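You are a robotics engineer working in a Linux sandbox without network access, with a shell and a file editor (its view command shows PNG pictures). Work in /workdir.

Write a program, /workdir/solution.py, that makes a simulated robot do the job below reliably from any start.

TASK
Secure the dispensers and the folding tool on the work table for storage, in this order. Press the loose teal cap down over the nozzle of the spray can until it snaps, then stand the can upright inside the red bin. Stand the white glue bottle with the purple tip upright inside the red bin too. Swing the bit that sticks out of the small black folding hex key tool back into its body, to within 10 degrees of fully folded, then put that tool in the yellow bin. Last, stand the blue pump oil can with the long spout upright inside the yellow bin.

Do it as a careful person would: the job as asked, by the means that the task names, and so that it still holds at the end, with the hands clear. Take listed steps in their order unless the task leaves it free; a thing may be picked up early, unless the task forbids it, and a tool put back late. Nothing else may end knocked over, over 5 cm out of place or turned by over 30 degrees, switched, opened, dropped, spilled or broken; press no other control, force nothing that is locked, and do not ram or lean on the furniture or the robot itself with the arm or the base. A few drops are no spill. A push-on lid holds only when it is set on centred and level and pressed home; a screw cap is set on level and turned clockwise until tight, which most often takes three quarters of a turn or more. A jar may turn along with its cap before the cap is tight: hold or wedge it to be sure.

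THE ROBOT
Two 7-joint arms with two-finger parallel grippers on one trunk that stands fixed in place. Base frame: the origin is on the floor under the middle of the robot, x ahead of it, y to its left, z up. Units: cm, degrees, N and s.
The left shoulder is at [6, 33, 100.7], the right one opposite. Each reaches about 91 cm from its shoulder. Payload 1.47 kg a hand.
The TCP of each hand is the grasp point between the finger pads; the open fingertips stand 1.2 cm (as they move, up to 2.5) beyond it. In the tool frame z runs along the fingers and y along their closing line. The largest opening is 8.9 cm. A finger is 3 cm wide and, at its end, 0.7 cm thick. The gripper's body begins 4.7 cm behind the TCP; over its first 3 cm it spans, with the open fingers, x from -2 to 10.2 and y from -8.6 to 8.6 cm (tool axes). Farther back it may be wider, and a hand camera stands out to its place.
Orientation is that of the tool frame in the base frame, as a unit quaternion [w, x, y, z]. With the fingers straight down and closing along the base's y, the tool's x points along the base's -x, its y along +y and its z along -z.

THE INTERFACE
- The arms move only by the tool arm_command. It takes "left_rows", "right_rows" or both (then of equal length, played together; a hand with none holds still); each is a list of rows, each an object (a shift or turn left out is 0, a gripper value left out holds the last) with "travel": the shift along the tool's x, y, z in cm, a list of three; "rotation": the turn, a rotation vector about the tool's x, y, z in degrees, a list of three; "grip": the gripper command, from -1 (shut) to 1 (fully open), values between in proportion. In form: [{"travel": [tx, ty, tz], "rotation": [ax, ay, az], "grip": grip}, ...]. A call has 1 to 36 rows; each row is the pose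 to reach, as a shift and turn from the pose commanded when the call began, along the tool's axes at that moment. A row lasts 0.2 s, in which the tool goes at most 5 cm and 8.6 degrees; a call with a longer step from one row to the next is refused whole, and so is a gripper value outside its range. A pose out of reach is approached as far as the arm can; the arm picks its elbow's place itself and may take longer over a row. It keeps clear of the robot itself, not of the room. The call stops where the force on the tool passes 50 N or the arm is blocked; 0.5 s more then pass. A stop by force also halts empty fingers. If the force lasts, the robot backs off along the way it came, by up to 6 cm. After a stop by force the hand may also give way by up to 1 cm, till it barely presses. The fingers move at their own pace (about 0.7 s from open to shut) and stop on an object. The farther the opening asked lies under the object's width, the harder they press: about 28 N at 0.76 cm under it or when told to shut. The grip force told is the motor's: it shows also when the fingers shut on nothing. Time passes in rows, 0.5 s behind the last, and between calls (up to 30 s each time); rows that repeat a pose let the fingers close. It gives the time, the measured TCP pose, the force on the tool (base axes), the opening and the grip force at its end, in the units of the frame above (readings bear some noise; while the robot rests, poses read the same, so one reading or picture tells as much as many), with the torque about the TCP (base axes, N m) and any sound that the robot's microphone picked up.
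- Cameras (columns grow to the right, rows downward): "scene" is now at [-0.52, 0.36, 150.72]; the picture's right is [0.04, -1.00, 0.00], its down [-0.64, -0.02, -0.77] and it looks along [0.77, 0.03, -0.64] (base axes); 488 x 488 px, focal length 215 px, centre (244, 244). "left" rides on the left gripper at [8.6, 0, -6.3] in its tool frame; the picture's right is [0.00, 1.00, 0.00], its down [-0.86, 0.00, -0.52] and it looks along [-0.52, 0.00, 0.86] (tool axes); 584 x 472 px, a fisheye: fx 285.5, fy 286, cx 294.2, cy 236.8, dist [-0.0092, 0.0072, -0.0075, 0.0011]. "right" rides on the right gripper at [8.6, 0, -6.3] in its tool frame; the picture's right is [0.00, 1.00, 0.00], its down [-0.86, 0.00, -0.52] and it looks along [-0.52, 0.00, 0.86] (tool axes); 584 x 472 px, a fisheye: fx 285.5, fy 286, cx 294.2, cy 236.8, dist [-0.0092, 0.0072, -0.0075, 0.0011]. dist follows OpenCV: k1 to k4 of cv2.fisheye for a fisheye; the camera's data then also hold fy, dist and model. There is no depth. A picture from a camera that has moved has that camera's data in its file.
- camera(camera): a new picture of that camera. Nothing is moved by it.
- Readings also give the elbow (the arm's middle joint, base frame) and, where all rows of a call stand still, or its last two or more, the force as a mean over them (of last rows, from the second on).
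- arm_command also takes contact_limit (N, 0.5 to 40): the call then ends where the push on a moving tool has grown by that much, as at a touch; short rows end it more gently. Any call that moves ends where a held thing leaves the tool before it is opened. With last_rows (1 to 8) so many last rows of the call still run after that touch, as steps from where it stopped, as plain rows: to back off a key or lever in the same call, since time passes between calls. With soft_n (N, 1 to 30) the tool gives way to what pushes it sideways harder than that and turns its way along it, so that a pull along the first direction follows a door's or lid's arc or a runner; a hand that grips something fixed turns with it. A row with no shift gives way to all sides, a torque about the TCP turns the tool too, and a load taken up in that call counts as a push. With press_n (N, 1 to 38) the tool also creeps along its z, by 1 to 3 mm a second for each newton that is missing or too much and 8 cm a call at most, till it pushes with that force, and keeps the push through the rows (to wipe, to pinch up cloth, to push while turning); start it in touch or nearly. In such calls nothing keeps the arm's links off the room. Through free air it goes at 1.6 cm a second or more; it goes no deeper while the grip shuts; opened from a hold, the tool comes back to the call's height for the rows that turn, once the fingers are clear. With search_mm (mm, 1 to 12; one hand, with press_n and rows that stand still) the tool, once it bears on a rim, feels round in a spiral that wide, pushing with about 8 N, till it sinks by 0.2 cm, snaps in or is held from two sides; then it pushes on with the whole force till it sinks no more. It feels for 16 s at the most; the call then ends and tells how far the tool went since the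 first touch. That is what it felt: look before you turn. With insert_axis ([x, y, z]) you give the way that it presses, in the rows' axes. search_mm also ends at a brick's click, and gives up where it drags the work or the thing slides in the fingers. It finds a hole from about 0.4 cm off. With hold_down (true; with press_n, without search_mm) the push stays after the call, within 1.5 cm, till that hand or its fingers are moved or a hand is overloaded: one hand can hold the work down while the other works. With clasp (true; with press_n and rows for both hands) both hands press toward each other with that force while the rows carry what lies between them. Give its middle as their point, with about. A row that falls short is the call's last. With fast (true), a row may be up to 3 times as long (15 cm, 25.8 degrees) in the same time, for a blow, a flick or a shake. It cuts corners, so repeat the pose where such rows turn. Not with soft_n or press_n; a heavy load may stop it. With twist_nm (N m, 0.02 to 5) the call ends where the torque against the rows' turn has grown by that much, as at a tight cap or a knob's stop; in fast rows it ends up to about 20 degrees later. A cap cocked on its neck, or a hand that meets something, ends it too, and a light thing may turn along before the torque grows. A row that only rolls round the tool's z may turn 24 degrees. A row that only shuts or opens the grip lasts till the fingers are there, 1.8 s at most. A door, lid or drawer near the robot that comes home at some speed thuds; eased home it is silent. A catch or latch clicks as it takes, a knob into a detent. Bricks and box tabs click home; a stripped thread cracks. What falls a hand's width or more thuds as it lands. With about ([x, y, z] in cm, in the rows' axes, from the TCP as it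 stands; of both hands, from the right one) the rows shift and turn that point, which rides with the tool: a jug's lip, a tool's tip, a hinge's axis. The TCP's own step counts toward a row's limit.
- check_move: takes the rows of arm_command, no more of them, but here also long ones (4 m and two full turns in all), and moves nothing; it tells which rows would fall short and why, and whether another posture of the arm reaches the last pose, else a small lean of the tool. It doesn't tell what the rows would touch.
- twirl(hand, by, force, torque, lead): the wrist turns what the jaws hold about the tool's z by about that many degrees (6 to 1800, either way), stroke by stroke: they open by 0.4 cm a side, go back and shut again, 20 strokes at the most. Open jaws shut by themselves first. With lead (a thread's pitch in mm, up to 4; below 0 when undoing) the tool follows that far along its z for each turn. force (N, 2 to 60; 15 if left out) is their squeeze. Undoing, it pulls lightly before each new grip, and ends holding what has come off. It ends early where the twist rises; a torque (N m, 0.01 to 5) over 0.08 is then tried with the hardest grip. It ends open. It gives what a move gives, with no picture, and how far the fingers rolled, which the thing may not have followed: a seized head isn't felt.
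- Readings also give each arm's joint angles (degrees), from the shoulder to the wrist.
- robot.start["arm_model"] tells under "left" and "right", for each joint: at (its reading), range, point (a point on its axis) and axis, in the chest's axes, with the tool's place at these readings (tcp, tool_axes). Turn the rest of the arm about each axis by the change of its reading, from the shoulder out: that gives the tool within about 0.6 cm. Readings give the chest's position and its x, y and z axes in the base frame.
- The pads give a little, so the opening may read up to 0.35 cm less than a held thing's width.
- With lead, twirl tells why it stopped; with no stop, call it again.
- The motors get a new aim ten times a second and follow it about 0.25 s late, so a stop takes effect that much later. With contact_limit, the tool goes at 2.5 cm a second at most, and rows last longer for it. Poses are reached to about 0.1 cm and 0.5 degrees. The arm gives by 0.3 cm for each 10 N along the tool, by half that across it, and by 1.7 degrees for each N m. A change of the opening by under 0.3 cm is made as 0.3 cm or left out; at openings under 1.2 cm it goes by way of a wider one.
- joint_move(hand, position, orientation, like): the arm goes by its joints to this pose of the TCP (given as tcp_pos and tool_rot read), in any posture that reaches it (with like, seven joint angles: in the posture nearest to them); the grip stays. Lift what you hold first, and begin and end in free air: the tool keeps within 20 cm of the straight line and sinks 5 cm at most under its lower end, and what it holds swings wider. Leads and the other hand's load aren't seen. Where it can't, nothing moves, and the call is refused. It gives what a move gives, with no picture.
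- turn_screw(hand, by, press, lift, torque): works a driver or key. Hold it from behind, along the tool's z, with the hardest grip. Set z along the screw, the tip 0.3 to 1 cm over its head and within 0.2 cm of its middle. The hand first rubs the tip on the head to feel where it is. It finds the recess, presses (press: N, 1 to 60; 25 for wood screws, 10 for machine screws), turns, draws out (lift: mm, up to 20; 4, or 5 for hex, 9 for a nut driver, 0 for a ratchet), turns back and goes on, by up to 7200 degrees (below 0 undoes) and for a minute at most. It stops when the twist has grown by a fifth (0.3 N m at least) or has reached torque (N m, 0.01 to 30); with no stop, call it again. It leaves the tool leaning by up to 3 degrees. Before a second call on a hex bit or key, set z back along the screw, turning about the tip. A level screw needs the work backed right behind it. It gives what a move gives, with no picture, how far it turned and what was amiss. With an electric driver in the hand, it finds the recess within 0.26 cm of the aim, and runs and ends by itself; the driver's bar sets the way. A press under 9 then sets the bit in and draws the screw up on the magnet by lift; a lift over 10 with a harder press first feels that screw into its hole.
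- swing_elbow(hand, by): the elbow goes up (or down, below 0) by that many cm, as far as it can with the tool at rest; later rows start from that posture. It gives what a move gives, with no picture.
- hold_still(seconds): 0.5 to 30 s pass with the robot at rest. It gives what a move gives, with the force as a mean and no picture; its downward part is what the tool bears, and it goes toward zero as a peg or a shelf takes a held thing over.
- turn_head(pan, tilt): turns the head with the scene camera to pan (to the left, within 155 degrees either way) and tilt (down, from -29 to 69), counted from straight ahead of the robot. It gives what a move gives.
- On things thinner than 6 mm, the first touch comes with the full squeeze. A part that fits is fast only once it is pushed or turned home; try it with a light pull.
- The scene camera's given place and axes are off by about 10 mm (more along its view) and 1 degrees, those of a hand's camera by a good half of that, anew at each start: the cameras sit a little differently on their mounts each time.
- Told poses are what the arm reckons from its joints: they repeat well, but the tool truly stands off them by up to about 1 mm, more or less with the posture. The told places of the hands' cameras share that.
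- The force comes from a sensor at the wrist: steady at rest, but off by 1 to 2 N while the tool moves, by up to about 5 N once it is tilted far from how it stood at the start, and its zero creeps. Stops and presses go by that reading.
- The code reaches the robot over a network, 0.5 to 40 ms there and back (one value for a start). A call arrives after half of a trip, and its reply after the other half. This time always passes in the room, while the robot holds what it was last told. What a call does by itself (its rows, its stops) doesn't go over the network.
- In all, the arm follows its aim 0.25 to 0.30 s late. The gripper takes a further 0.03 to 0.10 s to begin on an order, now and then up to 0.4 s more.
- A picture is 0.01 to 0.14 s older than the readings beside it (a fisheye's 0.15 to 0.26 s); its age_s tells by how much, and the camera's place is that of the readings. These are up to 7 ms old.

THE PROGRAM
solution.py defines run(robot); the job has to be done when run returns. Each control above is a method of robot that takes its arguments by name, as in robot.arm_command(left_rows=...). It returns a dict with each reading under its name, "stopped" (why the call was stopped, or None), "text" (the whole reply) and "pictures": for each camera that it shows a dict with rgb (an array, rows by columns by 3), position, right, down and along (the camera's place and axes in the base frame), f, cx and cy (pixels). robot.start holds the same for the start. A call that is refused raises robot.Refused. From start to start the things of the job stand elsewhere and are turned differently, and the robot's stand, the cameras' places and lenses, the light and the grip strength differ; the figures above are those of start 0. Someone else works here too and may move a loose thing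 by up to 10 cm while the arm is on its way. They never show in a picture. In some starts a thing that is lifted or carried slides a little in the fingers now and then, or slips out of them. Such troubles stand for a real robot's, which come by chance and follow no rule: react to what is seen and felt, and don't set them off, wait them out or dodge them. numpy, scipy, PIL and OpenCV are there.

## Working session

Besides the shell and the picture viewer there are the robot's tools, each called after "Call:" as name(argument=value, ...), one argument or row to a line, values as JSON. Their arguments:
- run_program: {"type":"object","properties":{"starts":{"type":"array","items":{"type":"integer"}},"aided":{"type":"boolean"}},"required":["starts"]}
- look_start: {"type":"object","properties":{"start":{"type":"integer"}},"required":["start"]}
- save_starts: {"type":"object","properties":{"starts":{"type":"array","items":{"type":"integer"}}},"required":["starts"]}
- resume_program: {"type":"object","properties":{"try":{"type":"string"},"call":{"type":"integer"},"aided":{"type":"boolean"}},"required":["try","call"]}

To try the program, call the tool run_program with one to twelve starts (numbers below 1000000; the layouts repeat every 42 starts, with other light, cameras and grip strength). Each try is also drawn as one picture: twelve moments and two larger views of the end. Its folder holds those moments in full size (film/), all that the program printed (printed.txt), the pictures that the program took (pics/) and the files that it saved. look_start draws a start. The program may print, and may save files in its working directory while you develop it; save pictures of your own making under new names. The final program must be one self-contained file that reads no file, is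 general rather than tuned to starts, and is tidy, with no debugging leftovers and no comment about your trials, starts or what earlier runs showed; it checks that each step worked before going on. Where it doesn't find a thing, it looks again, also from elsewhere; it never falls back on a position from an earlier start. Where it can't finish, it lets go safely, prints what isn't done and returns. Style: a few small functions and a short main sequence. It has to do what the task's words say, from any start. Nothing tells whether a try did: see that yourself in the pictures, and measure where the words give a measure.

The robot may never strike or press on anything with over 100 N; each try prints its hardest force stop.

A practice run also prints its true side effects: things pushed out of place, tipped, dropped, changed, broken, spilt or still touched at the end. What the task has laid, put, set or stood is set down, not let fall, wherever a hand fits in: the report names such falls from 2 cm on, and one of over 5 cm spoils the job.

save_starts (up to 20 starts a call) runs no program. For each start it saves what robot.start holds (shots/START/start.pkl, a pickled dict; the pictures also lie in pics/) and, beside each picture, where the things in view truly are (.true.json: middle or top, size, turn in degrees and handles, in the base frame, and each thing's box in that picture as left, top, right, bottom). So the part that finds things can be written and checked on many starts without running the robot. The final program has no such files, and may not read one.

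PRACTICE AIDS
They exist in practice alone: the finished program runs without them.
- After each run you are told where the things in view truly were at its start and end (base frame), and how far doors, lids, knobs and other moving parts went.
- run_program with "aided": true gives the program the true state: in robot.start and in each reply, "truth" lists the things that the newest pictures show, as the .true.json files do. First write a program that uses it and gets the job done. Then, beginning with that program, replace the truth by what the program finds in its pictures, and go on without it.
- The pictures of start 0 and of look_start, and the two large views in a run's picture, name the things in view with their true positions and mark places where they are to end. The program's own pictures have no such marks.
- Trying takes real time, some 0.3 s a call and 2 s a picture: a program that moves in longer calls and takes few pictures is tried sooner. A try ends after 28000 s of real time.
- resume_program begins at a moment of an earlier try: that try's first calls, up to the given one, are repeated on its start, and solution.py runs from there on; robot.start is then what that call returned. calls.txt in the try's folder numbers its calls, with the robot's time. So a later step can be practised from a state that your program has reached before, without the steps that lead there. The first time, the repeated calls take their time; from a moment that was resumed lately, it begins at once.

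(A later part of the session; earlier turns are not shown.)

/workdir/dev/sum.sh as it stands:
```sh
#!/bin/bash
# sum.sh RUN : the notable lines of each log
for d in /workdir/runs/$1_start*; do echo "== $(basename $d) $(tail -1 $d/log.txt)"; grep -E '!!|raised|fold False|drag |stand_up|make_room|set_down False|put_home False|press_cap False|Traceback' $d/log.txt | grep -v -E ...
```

Call:
run_program(
  starts=[195,196,197,198,199,200,201,202,203,204],
  aided=true,
)

```text
start 195: the program ran to its end; ended at 696 s after 447 calls; force stops 0; side effects: none; picture: runs/058_start195/film.png
truly, at the start (base frame, cm): contact cleaner can middle [32.1, 14.0, 79.6], turned 50.0 degrees; parts bin top [35.2, -5.7, 71.9], turned -68.0 degrees; glue bottle middle [47.6, -23.0, 80.2], turned -1.0 degrees; fold-out cross-head bit middle [37.4, 23.2, 72.5], turned to 178.0 degrees (shut 0.0, open 180.0); folding hex key tool middle [42.6, 22.3, 72.6], turned 83.0 degrees; parts bin middle [36.7, 46.6, 77.7], turned -17.0 degrees; oil can middle [38.5, -51.8, 80.8], turned -17.0 degrees; parts bin top [36.7, 46.6, 71.9], turned -17.0 degrees; parts bin middle [35.2, -5.7, 77.7], turned -68.0 degrees; six millimetre hex key middle [44.7, 22.6, 72.7], turned to 0.0 degrees (shut 0.0, open 180.0); five millimetre hex key middle [44.6, 21.7, 72.7], turned to 0.0 degrees (shut 0.0, open 180.0); three millimetre hex key middle [40.6, 23.5, 72.6], turned to 0.0 degrees (shut 0.0, open 180.0); four millimetre hex key middle [44.5, 21.1, 72.7], turned to 0.0 degrees (shut 0.0, open 180.0); lid middle [32.0, 28.0, 73.8], turned 90.0 degrees; steel parts dish middle [70.0, 47.5, 72.3], turned 94.0 degrees; two millimetre hex key middle [40.4, 21.7, 72.6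], turned to 0.0 degrees (shut 0.0, open 180.0)
truly, at the end (base frame, cm): contact cleaner can middle [29.2, -7.9, 80.0], turned 38.0 degrees; glue bottle middle [36.7, -5.1, 80.6], turned 8.0 degrees; folding hex key tool middle [33.9, 42.9, 73.0], turned 73.0 degrees; parts bin middle [36.7, 46.6, 77.7], turned -17.0 degrees; oil can middle [36.8, 53.1, 81.2], turned -59.0 degrees; parts bin top [36.7, 46.6, 71.9], turned -17.0 degrees; grey fan plug middle [30.0, -67.5, 93.0], turned 180.0 degrees; five millimetre hex key middle [35.9, 42.0, 73.0], turned to 0.0 degrees (shut 0.0, open 180.0); six millimetre hex key middle [36.1, 42.9, 73.0], turned to 0.0 degrees (shut 0.0, open 180.0); four millimetre hex key middle [35.7, 41.4, 72.9], turned to 5.2 degrees (shut 0.0, open 180.0); fan cord middle [50.8, -54.3, 74.9]; lid middle [29.2, -7.9, 87.3], turned 43.0 degrees
truly, parts that move: fold-out cross-head bit turns from 0 (shut) to 180 (open) degrees: 178 at the start, -0 to 178 on the way, 0.7 at the end; six millimetre hex key turns from 0 (shut) to 180 (open) degrees: 0 at the start, 0 to 4.7 on the way, 0 at the end; five millimetre hex key turns from 0 (shut) to 180 (open) degrees: 0 at the start, 0 to 4.4 on the way, 0 at the end; three millimetre hex key turns from 0 (shut) to 180 (open) degrees: 0 at the start, 0 to 4.9 on the way, 4.9 at the end; four millimetre hex key turns from 0 (shut) to 180 (open) degrees: 0 at the start, 0 to 5.2 on the way, 5.2 at the end; two millimetre hex key turns from 0 (shut) to 180 (open) degrees: 0 at the start, 0 to 4 on the way, 4 at the end; hand vacuum switch turns from -11 (shut) to 11 (open) degrees: -11 at the start, -11 to -11 on the way, -11 at the end; fan rotor turns from 0 (shut) to 360 (open) degrees: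 -0 at the start, -0 to -0 on the way, -0 at the end

start 196: the program ran to its end; ended at 492 s after 302 calls; force stops 0; side effects: none; picture: runs/058_start196/film.png
truly, at the start (base frame, cm): contact cleaner can middle [50.3, 19.5, 79.6], turned -9.0 degrees; parts bin top [55.8, 0.3, 71.9], turned 124.0 degrees; glue bottle middle [63.3, -23.6, 80.2], turned -89.0 degrees; folding hex key tool middle [61.9, 22.3, 72.6], turned 13.0 degrees; parts bin middle [54.1, 49.1, 77.7], turned 3.0 degrees; oil can middle [56.0, -35.8, 80.8], turned -13.0 degrees; parts bin top [54.1, 49.1, 71.9], turned 3.0 degrees; parts bin middle [55.8, 0.3, 77.7], turned 124.0 degrees; spare nozzle wheel middle [51.5, -6.8, 72.4], turned 124.0 degrees
truly, at the end (base frame, cm): contact cleaner can middle [61.1, 3.7, 80.0], turned -15.0 degrees; glue bottle middle [53.9, -1.2, 80.6], turned -42.0 degrees; fold-out cross-head bit middle [54.6, 44.7, 73.1], turned to 0.1 degrees (shut 0.0, open 180.0); folding hex key tool middle [56.0, 44.5, 73.0], turned 93.0 degrees; parts bin middle [54.1, 49.1, 77.7], turned 3.0 degrees; oil can middle [51.7, 55.3, 81.2], turned -40.0 degrees; parts bin top [54.1, 49.1, 71.9], turned 3.0 degrees; grey fan plug middle [50.0, -67.5, 93.0], turned -180.0 degrees; four millimetre hex key middle [58.1, 43.7, 73.0], turned to 0.2 degrees (shut 0.0, open 180.0); five millimetre hex key middle [58.1, 44.3, 73.0], turned to 0.2 degrees (shut 0.0, open 180.0); six millimetre hex key middle [58.0, 45.2, 73.0], turned to 0.2 degrees (shut 0.0, open 180.0)
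truly, parts that move: fold-out cross-head bit turns from 0 (shut) to 180 (open) degrees: 178 at the start, -0 to 178 on the way, 0.1 at the end; six millimetre hex key turns from 0 (shut) to 180 (open) degrees: 0 at the start, 0 to 0.2 on the way, 0.2 at the end; five millimetre hex key turns from 0 (shut) to 180 (open) degrees: 0 at the start, 0 to 0.2 on the way, 0.2 at the end; hand vacuum switch turns from -11 (shut) to 11 (open) degrees: -11 at the start, -11 to -11 on the way, -11 at the end; dust cup release button slides from 0 (shut) to 3 (open) mm: -0 at the start, -0 to -0 on the way, -0 at the end; fan rotor turns from 0 (shut) to 360 (open) degrees: -0 at the start, -0 to -0 on the way, -0 at the end; three millimetre hex key turns from 0 (shut) to 180 (open) degrees: 0 at the start, 0 to 0.2 on the way, 0.2 at the end; four millimetre hex key turns from 0 (shut) to 180 (open) degrees: 0 at the start, 0 to 0.2 on the way, 0.2 at the end

start 197: the program ran to its end; ended at 435 s after 279 calls; force stops 0; side effects: none; picture: runs/058_start197/film.png
truly, at the start (base frame, cm): contact cleaner can middle [51.4, 6.9, 79.6], turned 174.0 degrees; parts bin top [55.9, -11.3, 71.9], turned -108.0 degrees; glue bottle middle [68.0, -29.3, 80.2], turned -89.0 degrees; folding hex key tool middle [65.6, 19.3, 72.6], turned 146.0 degrees; parts bin middle [52.3, 45.6, 77.7], turned -12.0 degrees; oil can middle [53.3, -37.6, 80.8], turned 114.0 degrees; parts bin top [52.3, 45.6, 71.9], turned -12.0 degrees; parts bin middle [55.9, -11.3, 77.7], turned -108.0 degrees; spare nozzle wheel middle [63.1, -15.7, 72.4], turned -108.0 degrees; spare nozzle wheel middle [64.1, -10.3, 72.4], turned -108.0 degrees
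truly, at the end (base frame, cm): contact cleaner can middle [50.4, -9.2, 80.0], turned 175.0 degrees; glue bottle middle [57.6, -13.8, 80.6], turned -108.0 degrees; fold-out cross-head bit middle [51.1, 39.7, 73.1], turned to 0.1 degrees (shut 0.0, open 180.0); folding hex key tool middle [50.6, 41.0, 73.0], turned -147.0 degrees; parts bin middle [52.3, 45.6, 77.7], turned -12.0 degrees; oil can middle [55.8, 45.8, 81.2], turned 114.0 degrees; parts bin top [52.3, 45.6, 71.9], turned -12.0 degrees; grey fan plug middle [50.0, -72.5, 93.0], turned 180.0 degrees; six millimetre hex key middle [48.9, 42.4, 73.0], turned to 0.1 degrees (shut 0.0, open 180.0); five millimetre hex key middle [49.7, 42.9, 73.0], turned to 0.1 degrees (shut 0.0, open 180.0); four millimetre hex key middle [50.2, 43.2, 73.0], turned to 0.1 degrees (shut 0.0, open 180.0); lid middle [50.4, -9.2, 87.2], turned 90.0 degrees
truly, parts that move: fold-out cross-head bit turns from 0 (shut) to 180 (open) degrees: 178 at the start, -0 to 178 on the way, 0.1 at the end; six millimetre hex key turns from 0 (shut) to 180 (open) degrees: 0 at the start, 0 to 0.1 on the way, 0.1 at the end; five millimetre hex key turns from 0 (shut) to 180 (open) degrees: 0 at the start, 0 to 0.1 on the way, 0.1 at the end; hand vacuum switch turns from -11 (shut) to 11 (open) degrees: -11 at the start, -11 to -11 on the way, -11 at the end; dust cup release button slides from 0 (shut) to 3 (open) mm: -0 at the start, -0 to -0 on the way, -0 at the end; fan rotor turns from 0 (shut) to 360 (open) degrees: -0 at the start, -0 to -0 on the way, -0 at the end; four millimetre hex key turns from 0 (shut) to 180 (open) degrees: 0 at the start, 0 to 0.1 on the way, 0.1 at the end; three millimetre hex key turns from 0 (shut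) to 180 (open) degrees: 0 at the start, 0 to 0.1 on the way, 0.1 at the end

start 198: the program ran to its end; ended at 477 s after 297 calls; force stops 0; side effects: none; picture: runs/058_start198/film.png
truly, at the start (base frame, cm): contact cleaner can middle [43.3, 27.3, 79.6], turned 119.0 degrees; parts bin top [35.9, -3.7, 71.9], turned 119.0 degrees; glue bottle middle [37.5, -21.2, 80.2], turned 141.0 degrees; fold-out cross-head bit middle [34.6, 15.1, 72.5], turned to 178.0 degrees (shut 0.0, open 180.0); folding hex key tool middle [39.7, 16.6, 72.6], turned 109.0 degrees; parts bin middle [36.2, 51.3, 77.7], turned -99.0 degrees; oil can middle [56.5, -52.1, 80.9], turned 1.0 degrees; parts bin top [36.2, 51.3, 71.9], turned -99.0 degrees; lid middle [32.0, 28.0, 73.8], turned 90.0 degrees; parts bin middle [35.9, -3.7, 77.7], turned 119.0 degrees; fan speed knob middle [82.0, -24.4, 97.5], turned to 0.0 degrees (shut 0.0, open 100.0); hand vacuum cord middle [57.6, -7.5, 72.1]; silver hand vacuum middle [68.4, -9.3, 79.7], turned 85.0 degrees; six millimetre hex key middle [41.5, 17.9, 72.7], turned to 0.0 degrees (shut 0.0, open 180.0); spare nozzle wheel middle [31.0, -10.3, 72.4], turned 119.0 degrees; five millimetre hex key middle [41.8, 17.0, 72.7], turned to 0.0 degrees (shut 0.0, open 180.0)
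truly, at the end (base frame, cm): contact cleaner can middle [41.4, -0.6, 80.0], turned 118.0 degrees; parts bin top [35.9, -3.7, 71.9], turned 119.0 degrees; glue bottle middle [34.8, -6.6, 80.6], turned 118.0 degrees; fold-out cross-head bit middle [31.9, 51.8, 73.1], turned to 0.1 degrees (shut 0.0, open 180.0); folding hex key tool middle [31.5, 50.5, 73.0], turned -9.0 degrees; parts bin middle [36.2, 51.3, 77.7], turned -99.0 degrees; oil can middle [37.6, 52.8, 81.2], turned -44.0 degrees; parts bin top [36.2, 51.3, 71.9], turned -99.0 degrees; grey fan plug middle [30.0, -67.5, 93.0], turned -180.0 degrees; six millimetre hex key middle [31.7, 48.3, 73.0], turned to 0.1 degrees (shut 0.0, open 180.0); five millimetre hex key middle [30.9, 48.4, 73.0], turned to 0.1 degrees (shut 0.0, open 180.0); fan cord middle [50.7, -54.3, 74.9]
truly, parts that move: fold-out cross-head bit turns from 0 (shut) to 180 (open) degrees: 178 at the start, -0 to 178 on the way, 0.1 at the end; fan speed knob turns from 0 (shut) to 100 (open) degrees: 0 at the start, 0 to 0 on the way, 0 at the end; six millimetre hex key turns from 0 (shut) to 180 (open) degrees: 0 at the start, 0 to 0.1 on the way, 0.1 at the end; five millimetre hex key turns from 0 (shut) to 180 (open) degrees: 0 at the start, 0 to 0.1 on the way, 0.1 at the end; two millimetre hex key turns from 0 (shut) to 180 (open) degrees: 0 at the start, 0 to 0.1 on the way, 0.1 at the end; three millimetre hex key turns from 0 (shut) to 180 (open) degrees: 0 at the start, 0 to 0.1 on the way, 0.1 at the end; hand vacuum switch turns from -11 (shut) to 11 (open) degrees: -11 at the start, -11 to -11 on the way, -11 at the end; fan rotor turns from 0 (shut) to 360 (open) degrees: -0 at the start, -0 to -0 on the way, -0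 at the end

start 199: the program ran to its end; ended at 451 s after 272 calls; force stops 0; side effects: none; picture: runs/058_start199/film.png
truly, at the start (base frame, cm): contact cleaner can middle [71.1, 21.3, 79.6], turned -36.0 degrees; parts bin top [61.2, -12.2, 71.9], turned -74.0 degrees; glue bottle middle [52.2, -45.3, 80.2], turned -87.0 degrees; folding hex key tool middle [69.0, 12.6, 72.6], turned -83.0 degrees; parts bin middle [63.1, 41.9, 77.7], turned -67.0 degrees; oil can middle [73.6, -48.6, 80.8], turned -57.0 degrees; parts bin top [63.1, 41.9, 71.9], turned -67.0 degrees; lid middle [57.0, 23.0, 73.8], turned 90.0 degrees; parts bin middle [61.2, -12.2, 77.7], turned -74.0 degrees
truly, at the end (base frame, cm): contact cleaner can middle [54.8, -12.0, 80.0], turned -34.0 degrees; parts bin top [61.2, -12.2, 71.9], turned -74.0 degrees; glue bottle middle [63.6, -11.7, 80.6], turned -71.0 degrees; folding hex key tool middle [58.1, 41.8, 73.0], turned -157.0 degrees; parts bin middle [63.1, 41.9, 77.7], turned -67.0 degrees; oil can middle [63.5, 44.5, 81.2], turned -25.0 degrees; parts bin top [63.1, 41.9, 71.9], turned -67.0 degrees; grey fan plug middle [55.0, -72.5, 93.0], turned -180.0 degrees; lid middle [54.8, -12.0, 87.2], turned 93.0 degrees; six millimetre hex key middle [56.8, 43.5, 73.0], turned to 0.1 degrees (shut 0.0, open 180.0); five millimetre hex key middle [57.6, 43.9, 73.0], turned to 0.1 degrees (shut 0.0, open 180.0)
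truly, parts that move: fold-out cross-head bit turns from 0 (shut) to 180 (open) degrees: 178 at the start, -0 to 178 on the way, 0.1 at the end; five millimetre hex key turns from 0 (shut) to 180 (open) degrees: 0 at the start, 0 to 0.1 on the way, 0.1 at the end; six millimetre hex key turns from 0 (shut) to 180 (open) degrees: 0 at the start, 0 to 0.1 on the way, 0.1 at the end; four millimetre hex key turns from 0 (shut) to 180 (open) degrees: 0 at the start, 0 to 0.1 on the way, 0.1 at the end; fan rotor turns from 0 (shut) to 360 (open) degrees: -0 at the start, -0 to -0 on the way, -0 at the end; hand vacuum switch turns from -11 (shut) to 11 (open) degrees: -11 at the start, -11 to -11 on the way, -11 at the end; three millimetre hex key turns from 0 (shut) to 180 (open) degrees: 0 at the start, 0 to 0.1 on the way, 0.1 at the end; two millimetre hex key turns from 0 (shut) to 180 (open) degrees: 0 at the start, 0 to 0.1 on the way, 0.1 at the end

start 200: the program ran to its end; ended at 464 s after 300 calls; force stops 0; side effects: none; picture: runs/058_start200/film.png
truly, at the start (base frame, cm): contact cleaner can middle [69.6, 17.5, 79.6], turned 111.0 degrees; glue bottle middle [69.7, -30.0, 80.2], turned -171.0 degrees; fold-out cross-head bit middle [56.8, 8.9, 72.5], turned to 178.0 degrees (shut 0.0, open 180.0); folding hex key tool middle [54.8, 13.8, 72.6], turned -156.0 degrees; parts bin middle [61.6, 38.3, 77.7], turned 91.0 degrees; oil can middle [73.3, -47.0, 80.8], turned -93.0 degrees; parts bin top [61.6, 38.3, 71.9], turned 91.0 degrees; parts bin middle [63.4, -6.8, 77.7], turned 164.0 degrees; lid middle [57.0, 23.0, 73.8], turned 90.0 degrees; spare nozzle wheel middle [64.7, -15.0, 72.4], turned 164.0 degrees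; six millimetre hex key middle [53.4, 15.5, 72.7], turned to 0.0 degrees (shut 0.0, open 180.0); five millimetre hex key middle [54.2, 15.8, 72.7], turned to 0.0 degrees (shut 0.0, open 180.0)
truly, at the end (base frame, cm): contact cleaner can middle [65.0, -0.5, 80.0], turned 110.0 degrees; parts bin top [63.4, -6.8, 71.9], turned 164.0 degrees; glue bottle middle [63.1, -8.3, 80.6], turned -152.0 degrees; folding hex key tool middle [66.2, 40.2, 73.0], turned -179.0 degrees; parts bin middle [61.6, 38.3, 77.7], turned 91.0 degrees; oil can middle [54.7, 40.0, 81.2], turned -34.0 degrees; parts bin top [61.6, 38.3, 71.9], turned 91.0 degrees; grey fan plug middle [55.0, -72.5, 93.0], turned 180.0 degrees
truly, parts that move: fold-out cross-head bit turns from 0 (shut) to 180 (open) degrees: 178 at the start, -0 to 178 on the way, 0.5 at the end; six millimetre hex key turns from 0 (shut) to 180 (open) degrees: 0 at the start, 0 to 12.8 on the way, 12.8 at the end; five millimetre hex key turns from 0 (shut) to 180 (open) degrees: 0 at the start, 0 to 12.8 on the way, 12.8 at the end; three millimetre hex key turns from 0 (shut) to 180 (open) degrees: 0 at the start, 0 to 10.4 on the way, 10.4 at the end; four millimetre hex key turns from 0 (shut) to 180 (open) degrees: 0 at the start, 0 to 12.7 on the way, 12.7 at the end; hand vacuum switch turns from -11 (shut) to 11 (open) degrees: -11 at the start, -11 to -11 on the way, -11 at the end; fan rotor turns from 0 (shut) to 360 (open) degrees: -0 at the start, -0 to -0 on the way, -0 at the end; two millimetre hex key turns from 0 (shut) to 180 (open) degrees: 0 at the start, 0 to 10.3 on the way, 8.5 at the end

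start 201: the program ran to its end; ended at 627 s after 391 calls; force stops 0; side effects: none; picture: runs/058_start201/film.png
truly, at the start (base frame, cm): contact cleaner can middle [66.0, 11.0, 79.6], turned -76.0 degrees; glue bottle middle [63.1, -26.8, 80.2], turned 101.0 degrees; folding hex key tool middle [74.3, 19.7, 72.6], turned -85.0 degrees; parts bin middle [65.4, 45.5, 77.7], turned 48.0 degrees; oil can middle [68.4, -45.4, 80.8], turned -105.0 degrees; parts bin middle [68.0, -10.0, 77.7], turned -180.0 degrees; lid middle [62.0, 23.0, 73.8], turned 90.0 degrees
truly, at the end (base frame, cm): contact cleaner can middle [67.8, -3.6, 80.0], turned -76.0 degrees; parts bin top [68.0, -10.0, 71.9], turned -180.0 degrees; glue bottle middle [67.8, -11.7, 80.6], turned 104.0 degrees; fold-out cross-head bit middle [69.3, 42.5, 72.9], turned to -0.0 degrees (shut 0.0, open 180.0); folding hex key tool middle [70.0, 43.6, 73.0], turned -43.0 degrees; parts bin middle [65.4, 45.5, 77.7], turned 48.0 degrees; oil can middle [65.7, 48.1, 81.2], turned -174.0 degrees; parts bin top [65.4, 45.5, 71.9], turned 48.0 degrees; grey fan plug middle [60.0, -72.5, 93.0], turned -180.0 degrees
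truly, parts that move: fold-out cross-head bit turns from 0 (shut) to 180 (open) degrees: 178 at the start, -0 to 178 on the way, -0 at the end; six millimetre hex key turns from 0 (shut) to 180 (open) degrees: 0 at the start, 0 to 0.5 on the way, 0.4 at the end; five millimetre hex key turns from 0 (shut) to 180 (open) degrees: 0 at the start, 0 to 0.1 on the way, -0 at the end; four millimetre hex key turns from 0 (shut) to 180 (open) degrees: 0 at the start, 0 to 0.1 on the way, -0 at the end; three millimetre hex key turns from 0 (shut) to 180 (open) degrees: 0 at the start, 0 to 2 on the way, 1.8 at the end; two millimetre hex key turns from 0 (shut) to 180 (open) degrees: 0 at the start, 0 to 0.1 on the way, -0 at the end; hand vacuum switch turns from -11 (shut) to 11 (open) degrees: -11 at the start, -11 to -11 on the way, -11 at the end; dust cup release button slides from 0 (shut) to 3 (open) mm: -0 at the start, -0 to -0 on the way, -0 at the end

start 202: the program ran to its end; ended at 467 s after 277 calls; force stops 0; side effects: none; picture: runs/058_start202/film.png
truly, at the start (base frame, cm): contact cleaner can middle [47.8, 17.0, 79.6], turned 5.0 degrees; parts bin top [54.2, -3.1, 71.9], turned 22.0 degrees; glue bottle middle [48.2, -22.8, 80.2], turned -6.0 degrees; folding hex key tool middle [62.8, 17.2, 72.6], turned -40.0 degrees; parts bin middle [54.6, 49.7, 77.7], turned -76.0 degrees; oil can middle [60.8, -45.4, 80.8], turned -44.0 degrees; parts bin top [54.6, 49.7, 71.9], turned -76.0 degrees; parts bin middle [54.2, -3.1, 77.7], turned 22.0 degrees; spare nozzle wheel middle [53.0, 5.2, 72.4], turned 22.0 degrees; lid middle [52.0, 28.0, 73.8], turned 90.0 degrees
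truly, at the end (base frame, cm): contact cleaner can middle [56.5, -9.2, 80.0], turned 3.0 degrees; parts bin top [54.2, -3.1, 71.9], turned 22.0 degrees; glue bottle middle [53.6, -1.8, 80.6], turned -25.0 degrees; folding hex key tool middle [49.8, 50.5, 73.0], turned -167.0 degrees; parts bin middle [54.6, 49.7, 77.7], turned -76.0 degrees; oil can middle [55.5, 51.5, 81.2], turned -22.0 degrees; parts bin top [54.6, 49.7, 71.9], turned -76.0 degrees; grey fan plug middle [50.0, -67.5, 93.0], turned 180.0 degrees; six millimetre hex key middle [48.7, 52.4, 73.0], turned to 0.1 degrees (shut 0.0, open 180.0); five millimetre hex key middle [49.6, 52.6, 73.0], turned to 0.1 degrees (shut 0.0, open 180.0)
truly, parts that move: fold-out cross-head bit turns from 0 (shut) to 180 (open) degrees: 178 at the start, -0 to 178 on the way, 0.1 at the end; five millimetre hex key turns from 0 (shut) to 180 (open) degrees: 0 at the start, 0 to 0.1 on the way, 0.1 at the end; six millimetre hex key turns from 0 (shut) to 180 (open) degrees: 0 at the start, 0 to 0.1 on the way, 0.1 at the end; fan rotor turns from 0 (shut) to 360 (open) degrees: -0 at the start, -0 to -0 on the way, -0 at the end; four millimetre hex key turns from 0 (shut) to 180 (open) degrees: 0 at the start, 0 to 0.1 on the way, 0.1 at the end; three millimetre hex key turns from 0 (shut) to 180 (open) degrees: 0 at the start, 0 to 0.1 on the way, 0.1 at the end; two millimetre hex key turns from 0 (shut) to 180 (open) degrees: 0 at the start, 0 to 0.1 on the way, 0.1 at the end; hand vacuum switch turns from -11 (shut) to 11 (open) degrees: -11 at the start, -11 to -11 on the way, -11 at the end

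start 203: the program ran to its end; ended at 427 s after 281 calls; force stops 0; side effects: none; picture: runs/058_start203/film.png
truly, at the start (base frame, cm): contact cleaner can middle [30.6, 14.6, 79.6], turned 93.0 degrees; parts bin top [34.4, -2.1, 71.9], turned 100.0 degrees; glue bottle middle [31.5, -26.4, 80.2], turned 93.0 degrees; fold-out cross-head bit middle [45.3, 17.0, 72.5], turned to 178.0 degrees (shut 0.0, open 180.0); folding hex key tool middle [43.0, 21.7, 72.6], turned -152.0 degrees; parts bin middle [33.6, 46.5, 77.7], turned -154.0 degrees; oil can middle [58.5, -51.9, 80.8], turned 80.0 degrees; parts bin top [33.6, 46.5, 71.9], turned -154.0 degrees; parts bin middle [34.4, -2.1, 77.7], turned 100.0 degrees; hand vacuum cord middle [57.6, -7.5, 72.1]; silver hand vacuum middle [68.4, -9.3, 79.7], turned 85.0 degrees; spare nozzle wheel middle [27.7, -6.9, 72.4], turned 100.0 degrees; spare nozzle wheel middle [26.0, -1.6, 72.4], turned 100.0 degrees; lid middle [32.0, 28.0, 73.8], turned 90.0 degrees; fan speed knob middle [82.0, -24.4, 97.5], turned to 0.0 degrees (shut 0.0, open 100.0); six millimetre hex key middle [41.5, 23.2, 72.7], turned to 0.0 degrees (shut 0.0, open 180.0)
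truly, at the end (base frame, cm): contact cleaner can middle [40.4, -0.9, 80.0], turned 93.0 degrees; glue bottle middle [32.1, -2.5, 80.6], turned 116.0 degrees; folding hex key tool middle [29.6, 50.7, 73.0], turned -78.0 degrees; parts bin middle [33.6, 46.5, 77.7], turned -154.0 degrees; oil can middle [35.3, 39.8, 81.2], turned 81.0 degrees; grey fan plug middle [30.0, -67.5, 93.0], turned 180.0 degrees; six millimetre hex key middle [27.7, 49.7, 73.0], turned to 0.1 degrees (shut 0.0, open 180.0); five millimetre hex key middle [27.5, 50.6, 73.0], turned to 0.1 degrees (shut 0.0, open 180.0); four millimetre hex key middle [27.3, 51.2, 73.0], turned to 0.1 degrees (shut 0.0, open 180.0); fan cord middle [50.8, -54.3, 74.9]
truly, parts that move: fold-out cross-head bit turns from 0 (shut) to 180 (open) degrees: 178 at the start, -0 to 178 on the way, 0.1 at the end; fan speed knob turns from 0 (shut) to 100 (open) degrees: 0 at the start, 0 to 0 on the way, 0 at the end; six millimetre hex key turns from 0 (shut) to 180 (open) degrees: 0 at the start, 0 to 0.1 on the way, 0.1 at the end; five millimetre hex key turns from 0 (shut) to 180 (open) degrees: 0 at the start, 0 to 0.1 on the way, 0.1 at the end; hand vacuum switch turns from -11 (shut) to 11 (open) degrees: -11 at the start, -11 to -11 on the way, -11 at the end; four millimetre hex key turns from 0 (shut) to 180 (open) degrees: 0 at the start, 0 to 0.1 on the way, 0.1 at the end; dust cup release button slides from 0 (shut) to 3 (open) mm: -0 at the start, -0 to -0 on the way, -0 at the end; fan rotor turns from 0 (shut) to 360 (open) degrees: -0 at the start, -0 to -0 on the way, -0 at the end

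start 204: the program ran to its end; ended at 439 s after 278 calls; force stops 0; side effects: none; picture: runs/058_start204/film.png
truly, at the start (base frame, cm): contact cleaner can middle [56.5, 17.8, 79.6], turned -73.0 degrees; glue bottle middle [67.3, -22.9, 80.2], turned -35.0 degrees; folding hex key tool middle [69.5, 23.3, 72.6], turned 78.0 degrees; parts bin middle [65.3, 49.1, 77.7], turned 174.0 degrees; oil can middle [58.5, -38.0, 80.8], turned -117.0 degrees
truly, at the end (base frame, cm): contact cleaner can middle [64.2, -9.0, 80.0], turned -76.0 degrees; glue bottle middle [65.5, -0.3, 80.6], turned -37.0 degrees; folding hex key tool middle [63.9, 53.8, 73.0], turned -96.0 degrees; parts bin middle [65.3, 49.1, 77.7], turned 174.0 degrees; oil can middle [66.8, 47.7, 81.2], turned -132.0 degrees; grey fan plug middle [55.0, -67.5, 93.0], turned 180.0 degrees
truly, parts that move: fold-out cross-head bit turns from 0 (shut) to 180 (open) degrees: 178 at the start, -0 to 178 on the way, 0.1 at the end; five millimetre hex key turns from 0 (shut) to 180 (open) degrees: 0 at the start, 0 to 0.1 on the way, 0.1 at the end; six millimetre hex key turns from 0 (shut) to 180 (open) degrees: 0 at the start, 0 to 0.1 on the way, 0.1 at the end; fan rotor turns from 0 (shut) to 360 (open) degrees: -0 at the start, -0 to -0 on the way, -0 at the end; three millimetre hex key turns from 0 (shut) to 180 (open) degrees: 0 at the start, 0 to 0.1 on the way, 0.1 at the end; two millimetre hex key turns from 0 (shut) to 180 (open) degrees: 0 at the start, 0 to 0.1 on the way, 0.1 at the end; four millimetre hex key turns from 0 (shut) to 180 (open) degrees: 0 at the start, 0 to 0.1 on the way, 0.1 at the end; hand vacuum switch turns from -11 (shut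) to 11 (open) degrees: -11 at the start, -11 to -11 on the way, -11 at the end
```

```bash
cd /workdir; dev/sum.sh 058 | cut -c1-160; grep -v "hold \|carry \|way " runs/058_start200/log.txt | sed -n '/plan tool/,/plan oil/p' | cut -c1-210 | head -40
```

```text
== 058_start195 [447 696s] real 1243
[167 229s]   !! arm_command stopped in row 4 (left hand): the held thing left the tool;  
[279 410s] put_home False (1s)
[306 454s]   !! arm_command stopped in row 6 (left hand): the held thing left the tool;  
[384 590s]   !! arm_command stopped in row 5 (right hand): the held thing left the tool; 
== 058_start196 [302 492s] real 876
[184 269s]   !! refused joint_move it found no way there; nothing moved
[193 303s] put_home False (2s)
== 058_start197 [279 435s] real 807
== 058_start198 [297 477s] real 884
[191 291s] put_home False (1s)
== 058_start199 [272 451s] real 799
== 058_start200 [300 464s] real 841
[185 263s]   !! arm_command stopped in row 7 (left hand): the held thing left the tool;  thud
[188 267s] fold raised Lost('the tool is not in the fingers')
== 058_start201 [391 626s] real 1178
[193 295s] fold False bit 0.0 keys [0.1, 0.1, 0.1, 0.1, 0.1] depth [np.float64(1.17)] (0s)
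[230 355s]   !! arm_command stopped in row 9 (left hand): the held thing left the tool;  
[233 359s] fold raised Lost('the tool is not in the fingers')
[264 423s] put_home False (1s)
[288 461s]   !! arm_command stopped in row 3 (left hand): the held thing left the tool;  
== 058_start202 [277 467s] real 829
== 058_start203 [281 427s] real 810
== 058_start204 [278 439s] real 824
[176 242s] plan tool folding left grasp [4] gap 2.7 (4s)
[181 254s]   see tool n1 q 0.65 [54.7  14.15 71.54] face 0.82/0.31 yaw -66 tilt 0 bit 0.28 keys 0.11 tbit 178.0 moved 0.3 err [-0.1   0.35] -0.3 ttilt 1
[183 259s] grab l [54.56 14.55 74.33] w 4.12 F [ 0.2 -0.1  0.3] q [ 21  30   0 117   0  33 133] (0s)
[184 260s] pick l [54.58 14.52 77.04] w 4.12 F [ 0.2  0.3 -1.7] q [ 21  26   0 117   0  37 133] (0s)
[185 263s]   !! arm_command stopped in row 7 (left hand): the held thing left the tool;  thud
[186 264s]   let_go tool w 0.0 z 8.38 at [64.93 15.05]
[188 267s] fold raised Lost('the tool is not in the fingers')
[194 273s]   see yellow bin n2 q 0.90 [61.69 38.3  71.54] face 0.70/0.00 yaw 1 tilt 0 moved 0.0 err [0.09 0.  ] 0.0 ttilt 0
[200 278s]   see tool n2 q 0.85 [61.33 14.29 71.54] face 1.01/0.25 yaw -72 tilt 0 bit 0.66 keys 0.08 tbit 170.8 moved 3.7 err [ 0.03 -0.01] -1.4 ttilt 1
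[200 278s] plan tool folding left grasp [4] gap 2.1 (3s)
[205 288s]   see tool n1 q 0.65 [61.45 13.89 71.54] face 0.43/0.23 yaw -72 tilt 0 bit 0.18 keys 0.07 tbit 170.8 moved 0.4 err [ 0.15 -0.41] -1.0 ttilt 1
[207 293s] grab l [61.12 14.89 74.3 ] w 4.12 F [0.2 0.6 0.2] q [ 19  39  -1 101   1  40 125] (0s)
[208 294s] pick l [61.1  14.99 77.07] w 4.12 F [ 0.2  0.4 -1.7] q [ 19  36  -1 102   1  43 125] (0s)
[213 310s]   sweep at [67.   15.   92.14] pitch 57 yaw -90
[220 332s] fold True bit 0.5 keys [12.7, 12.7, 10.3, 12.7, 8.4] depth [np.float64(2.19)] (1s)
[222 334s]   see yellow bin n1 q 0.00 [61.69 38.3  71.54] face 0.00/0.00 yaw 1 tilt 0 moved 0.0 err [0.09 0.  ] 0.0 ttilt 0
[225 338s]   see yellow bin n2 q 0.86 [61.74 38.31 71.54] face 0.16/0.00 yaw 1 tilt 0 moved 0.1 err [0.14 0.01] -0.4 ttilt 0
[227 344s]   let_go tool w 4.09 z 0.37 at [66.23 40.88]
[229 347s] set_down True l [66.08 40.86 98.46] w 5.16 F [ 0.4  0.5 -0.5] q [-8 27  1 78 -1 75 84] (0s)
[229 347s] put_home True (2s)
[235 353s]   see yellow bin n2 q 0.90 [61.7  38.29 71.54] face 0.69/0.00 yaw 1 tilt 0 moved 0.0 err [ 0.1  -0.01] 0.0 ttilt 0
[241 360s]   see tool n2 q 0.79 [66.24 40.52 71.94] face 0.27/0.26 yaw -89 tilt 0 bit 0.02 keys 0.06 tbit 0.5 moved 0.4 err [0.04 0.32] -0.2 ttilt 1
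[241 360s]   see tool on edge n2 q 0.51 [66.26 40.42 71.94] face 0.23/0.15 yaw 73 tilt 0  
[241 360s]   see fallen tool n2 q 0.51 lean 90 ttilt 1 err [0.06 0.22 0.99]
[247 365s]   see yellow bin n2 q 0.90 [61.69 38.3  71.54] face 0.70/0.00 yaw 1 tilt 0 moved 0.0 err [ 0.09 -0.  ] 0.1 ttilt 0
[254 373s]   see oil can n2 q 0.79 [ 72.9  -49.26  71.54] face 0.81/0.03 yaw -91 tilt 1 moved 0.4 err [-0.25  0.63] 2.3 ttilt 0
[254 373s]   see fallen oil can n2 q 0.79 lean 1 ttilt 0 err [-0.25  0.55 -0.16]
[254 373s] plan oil can homes NONE (1s)
```

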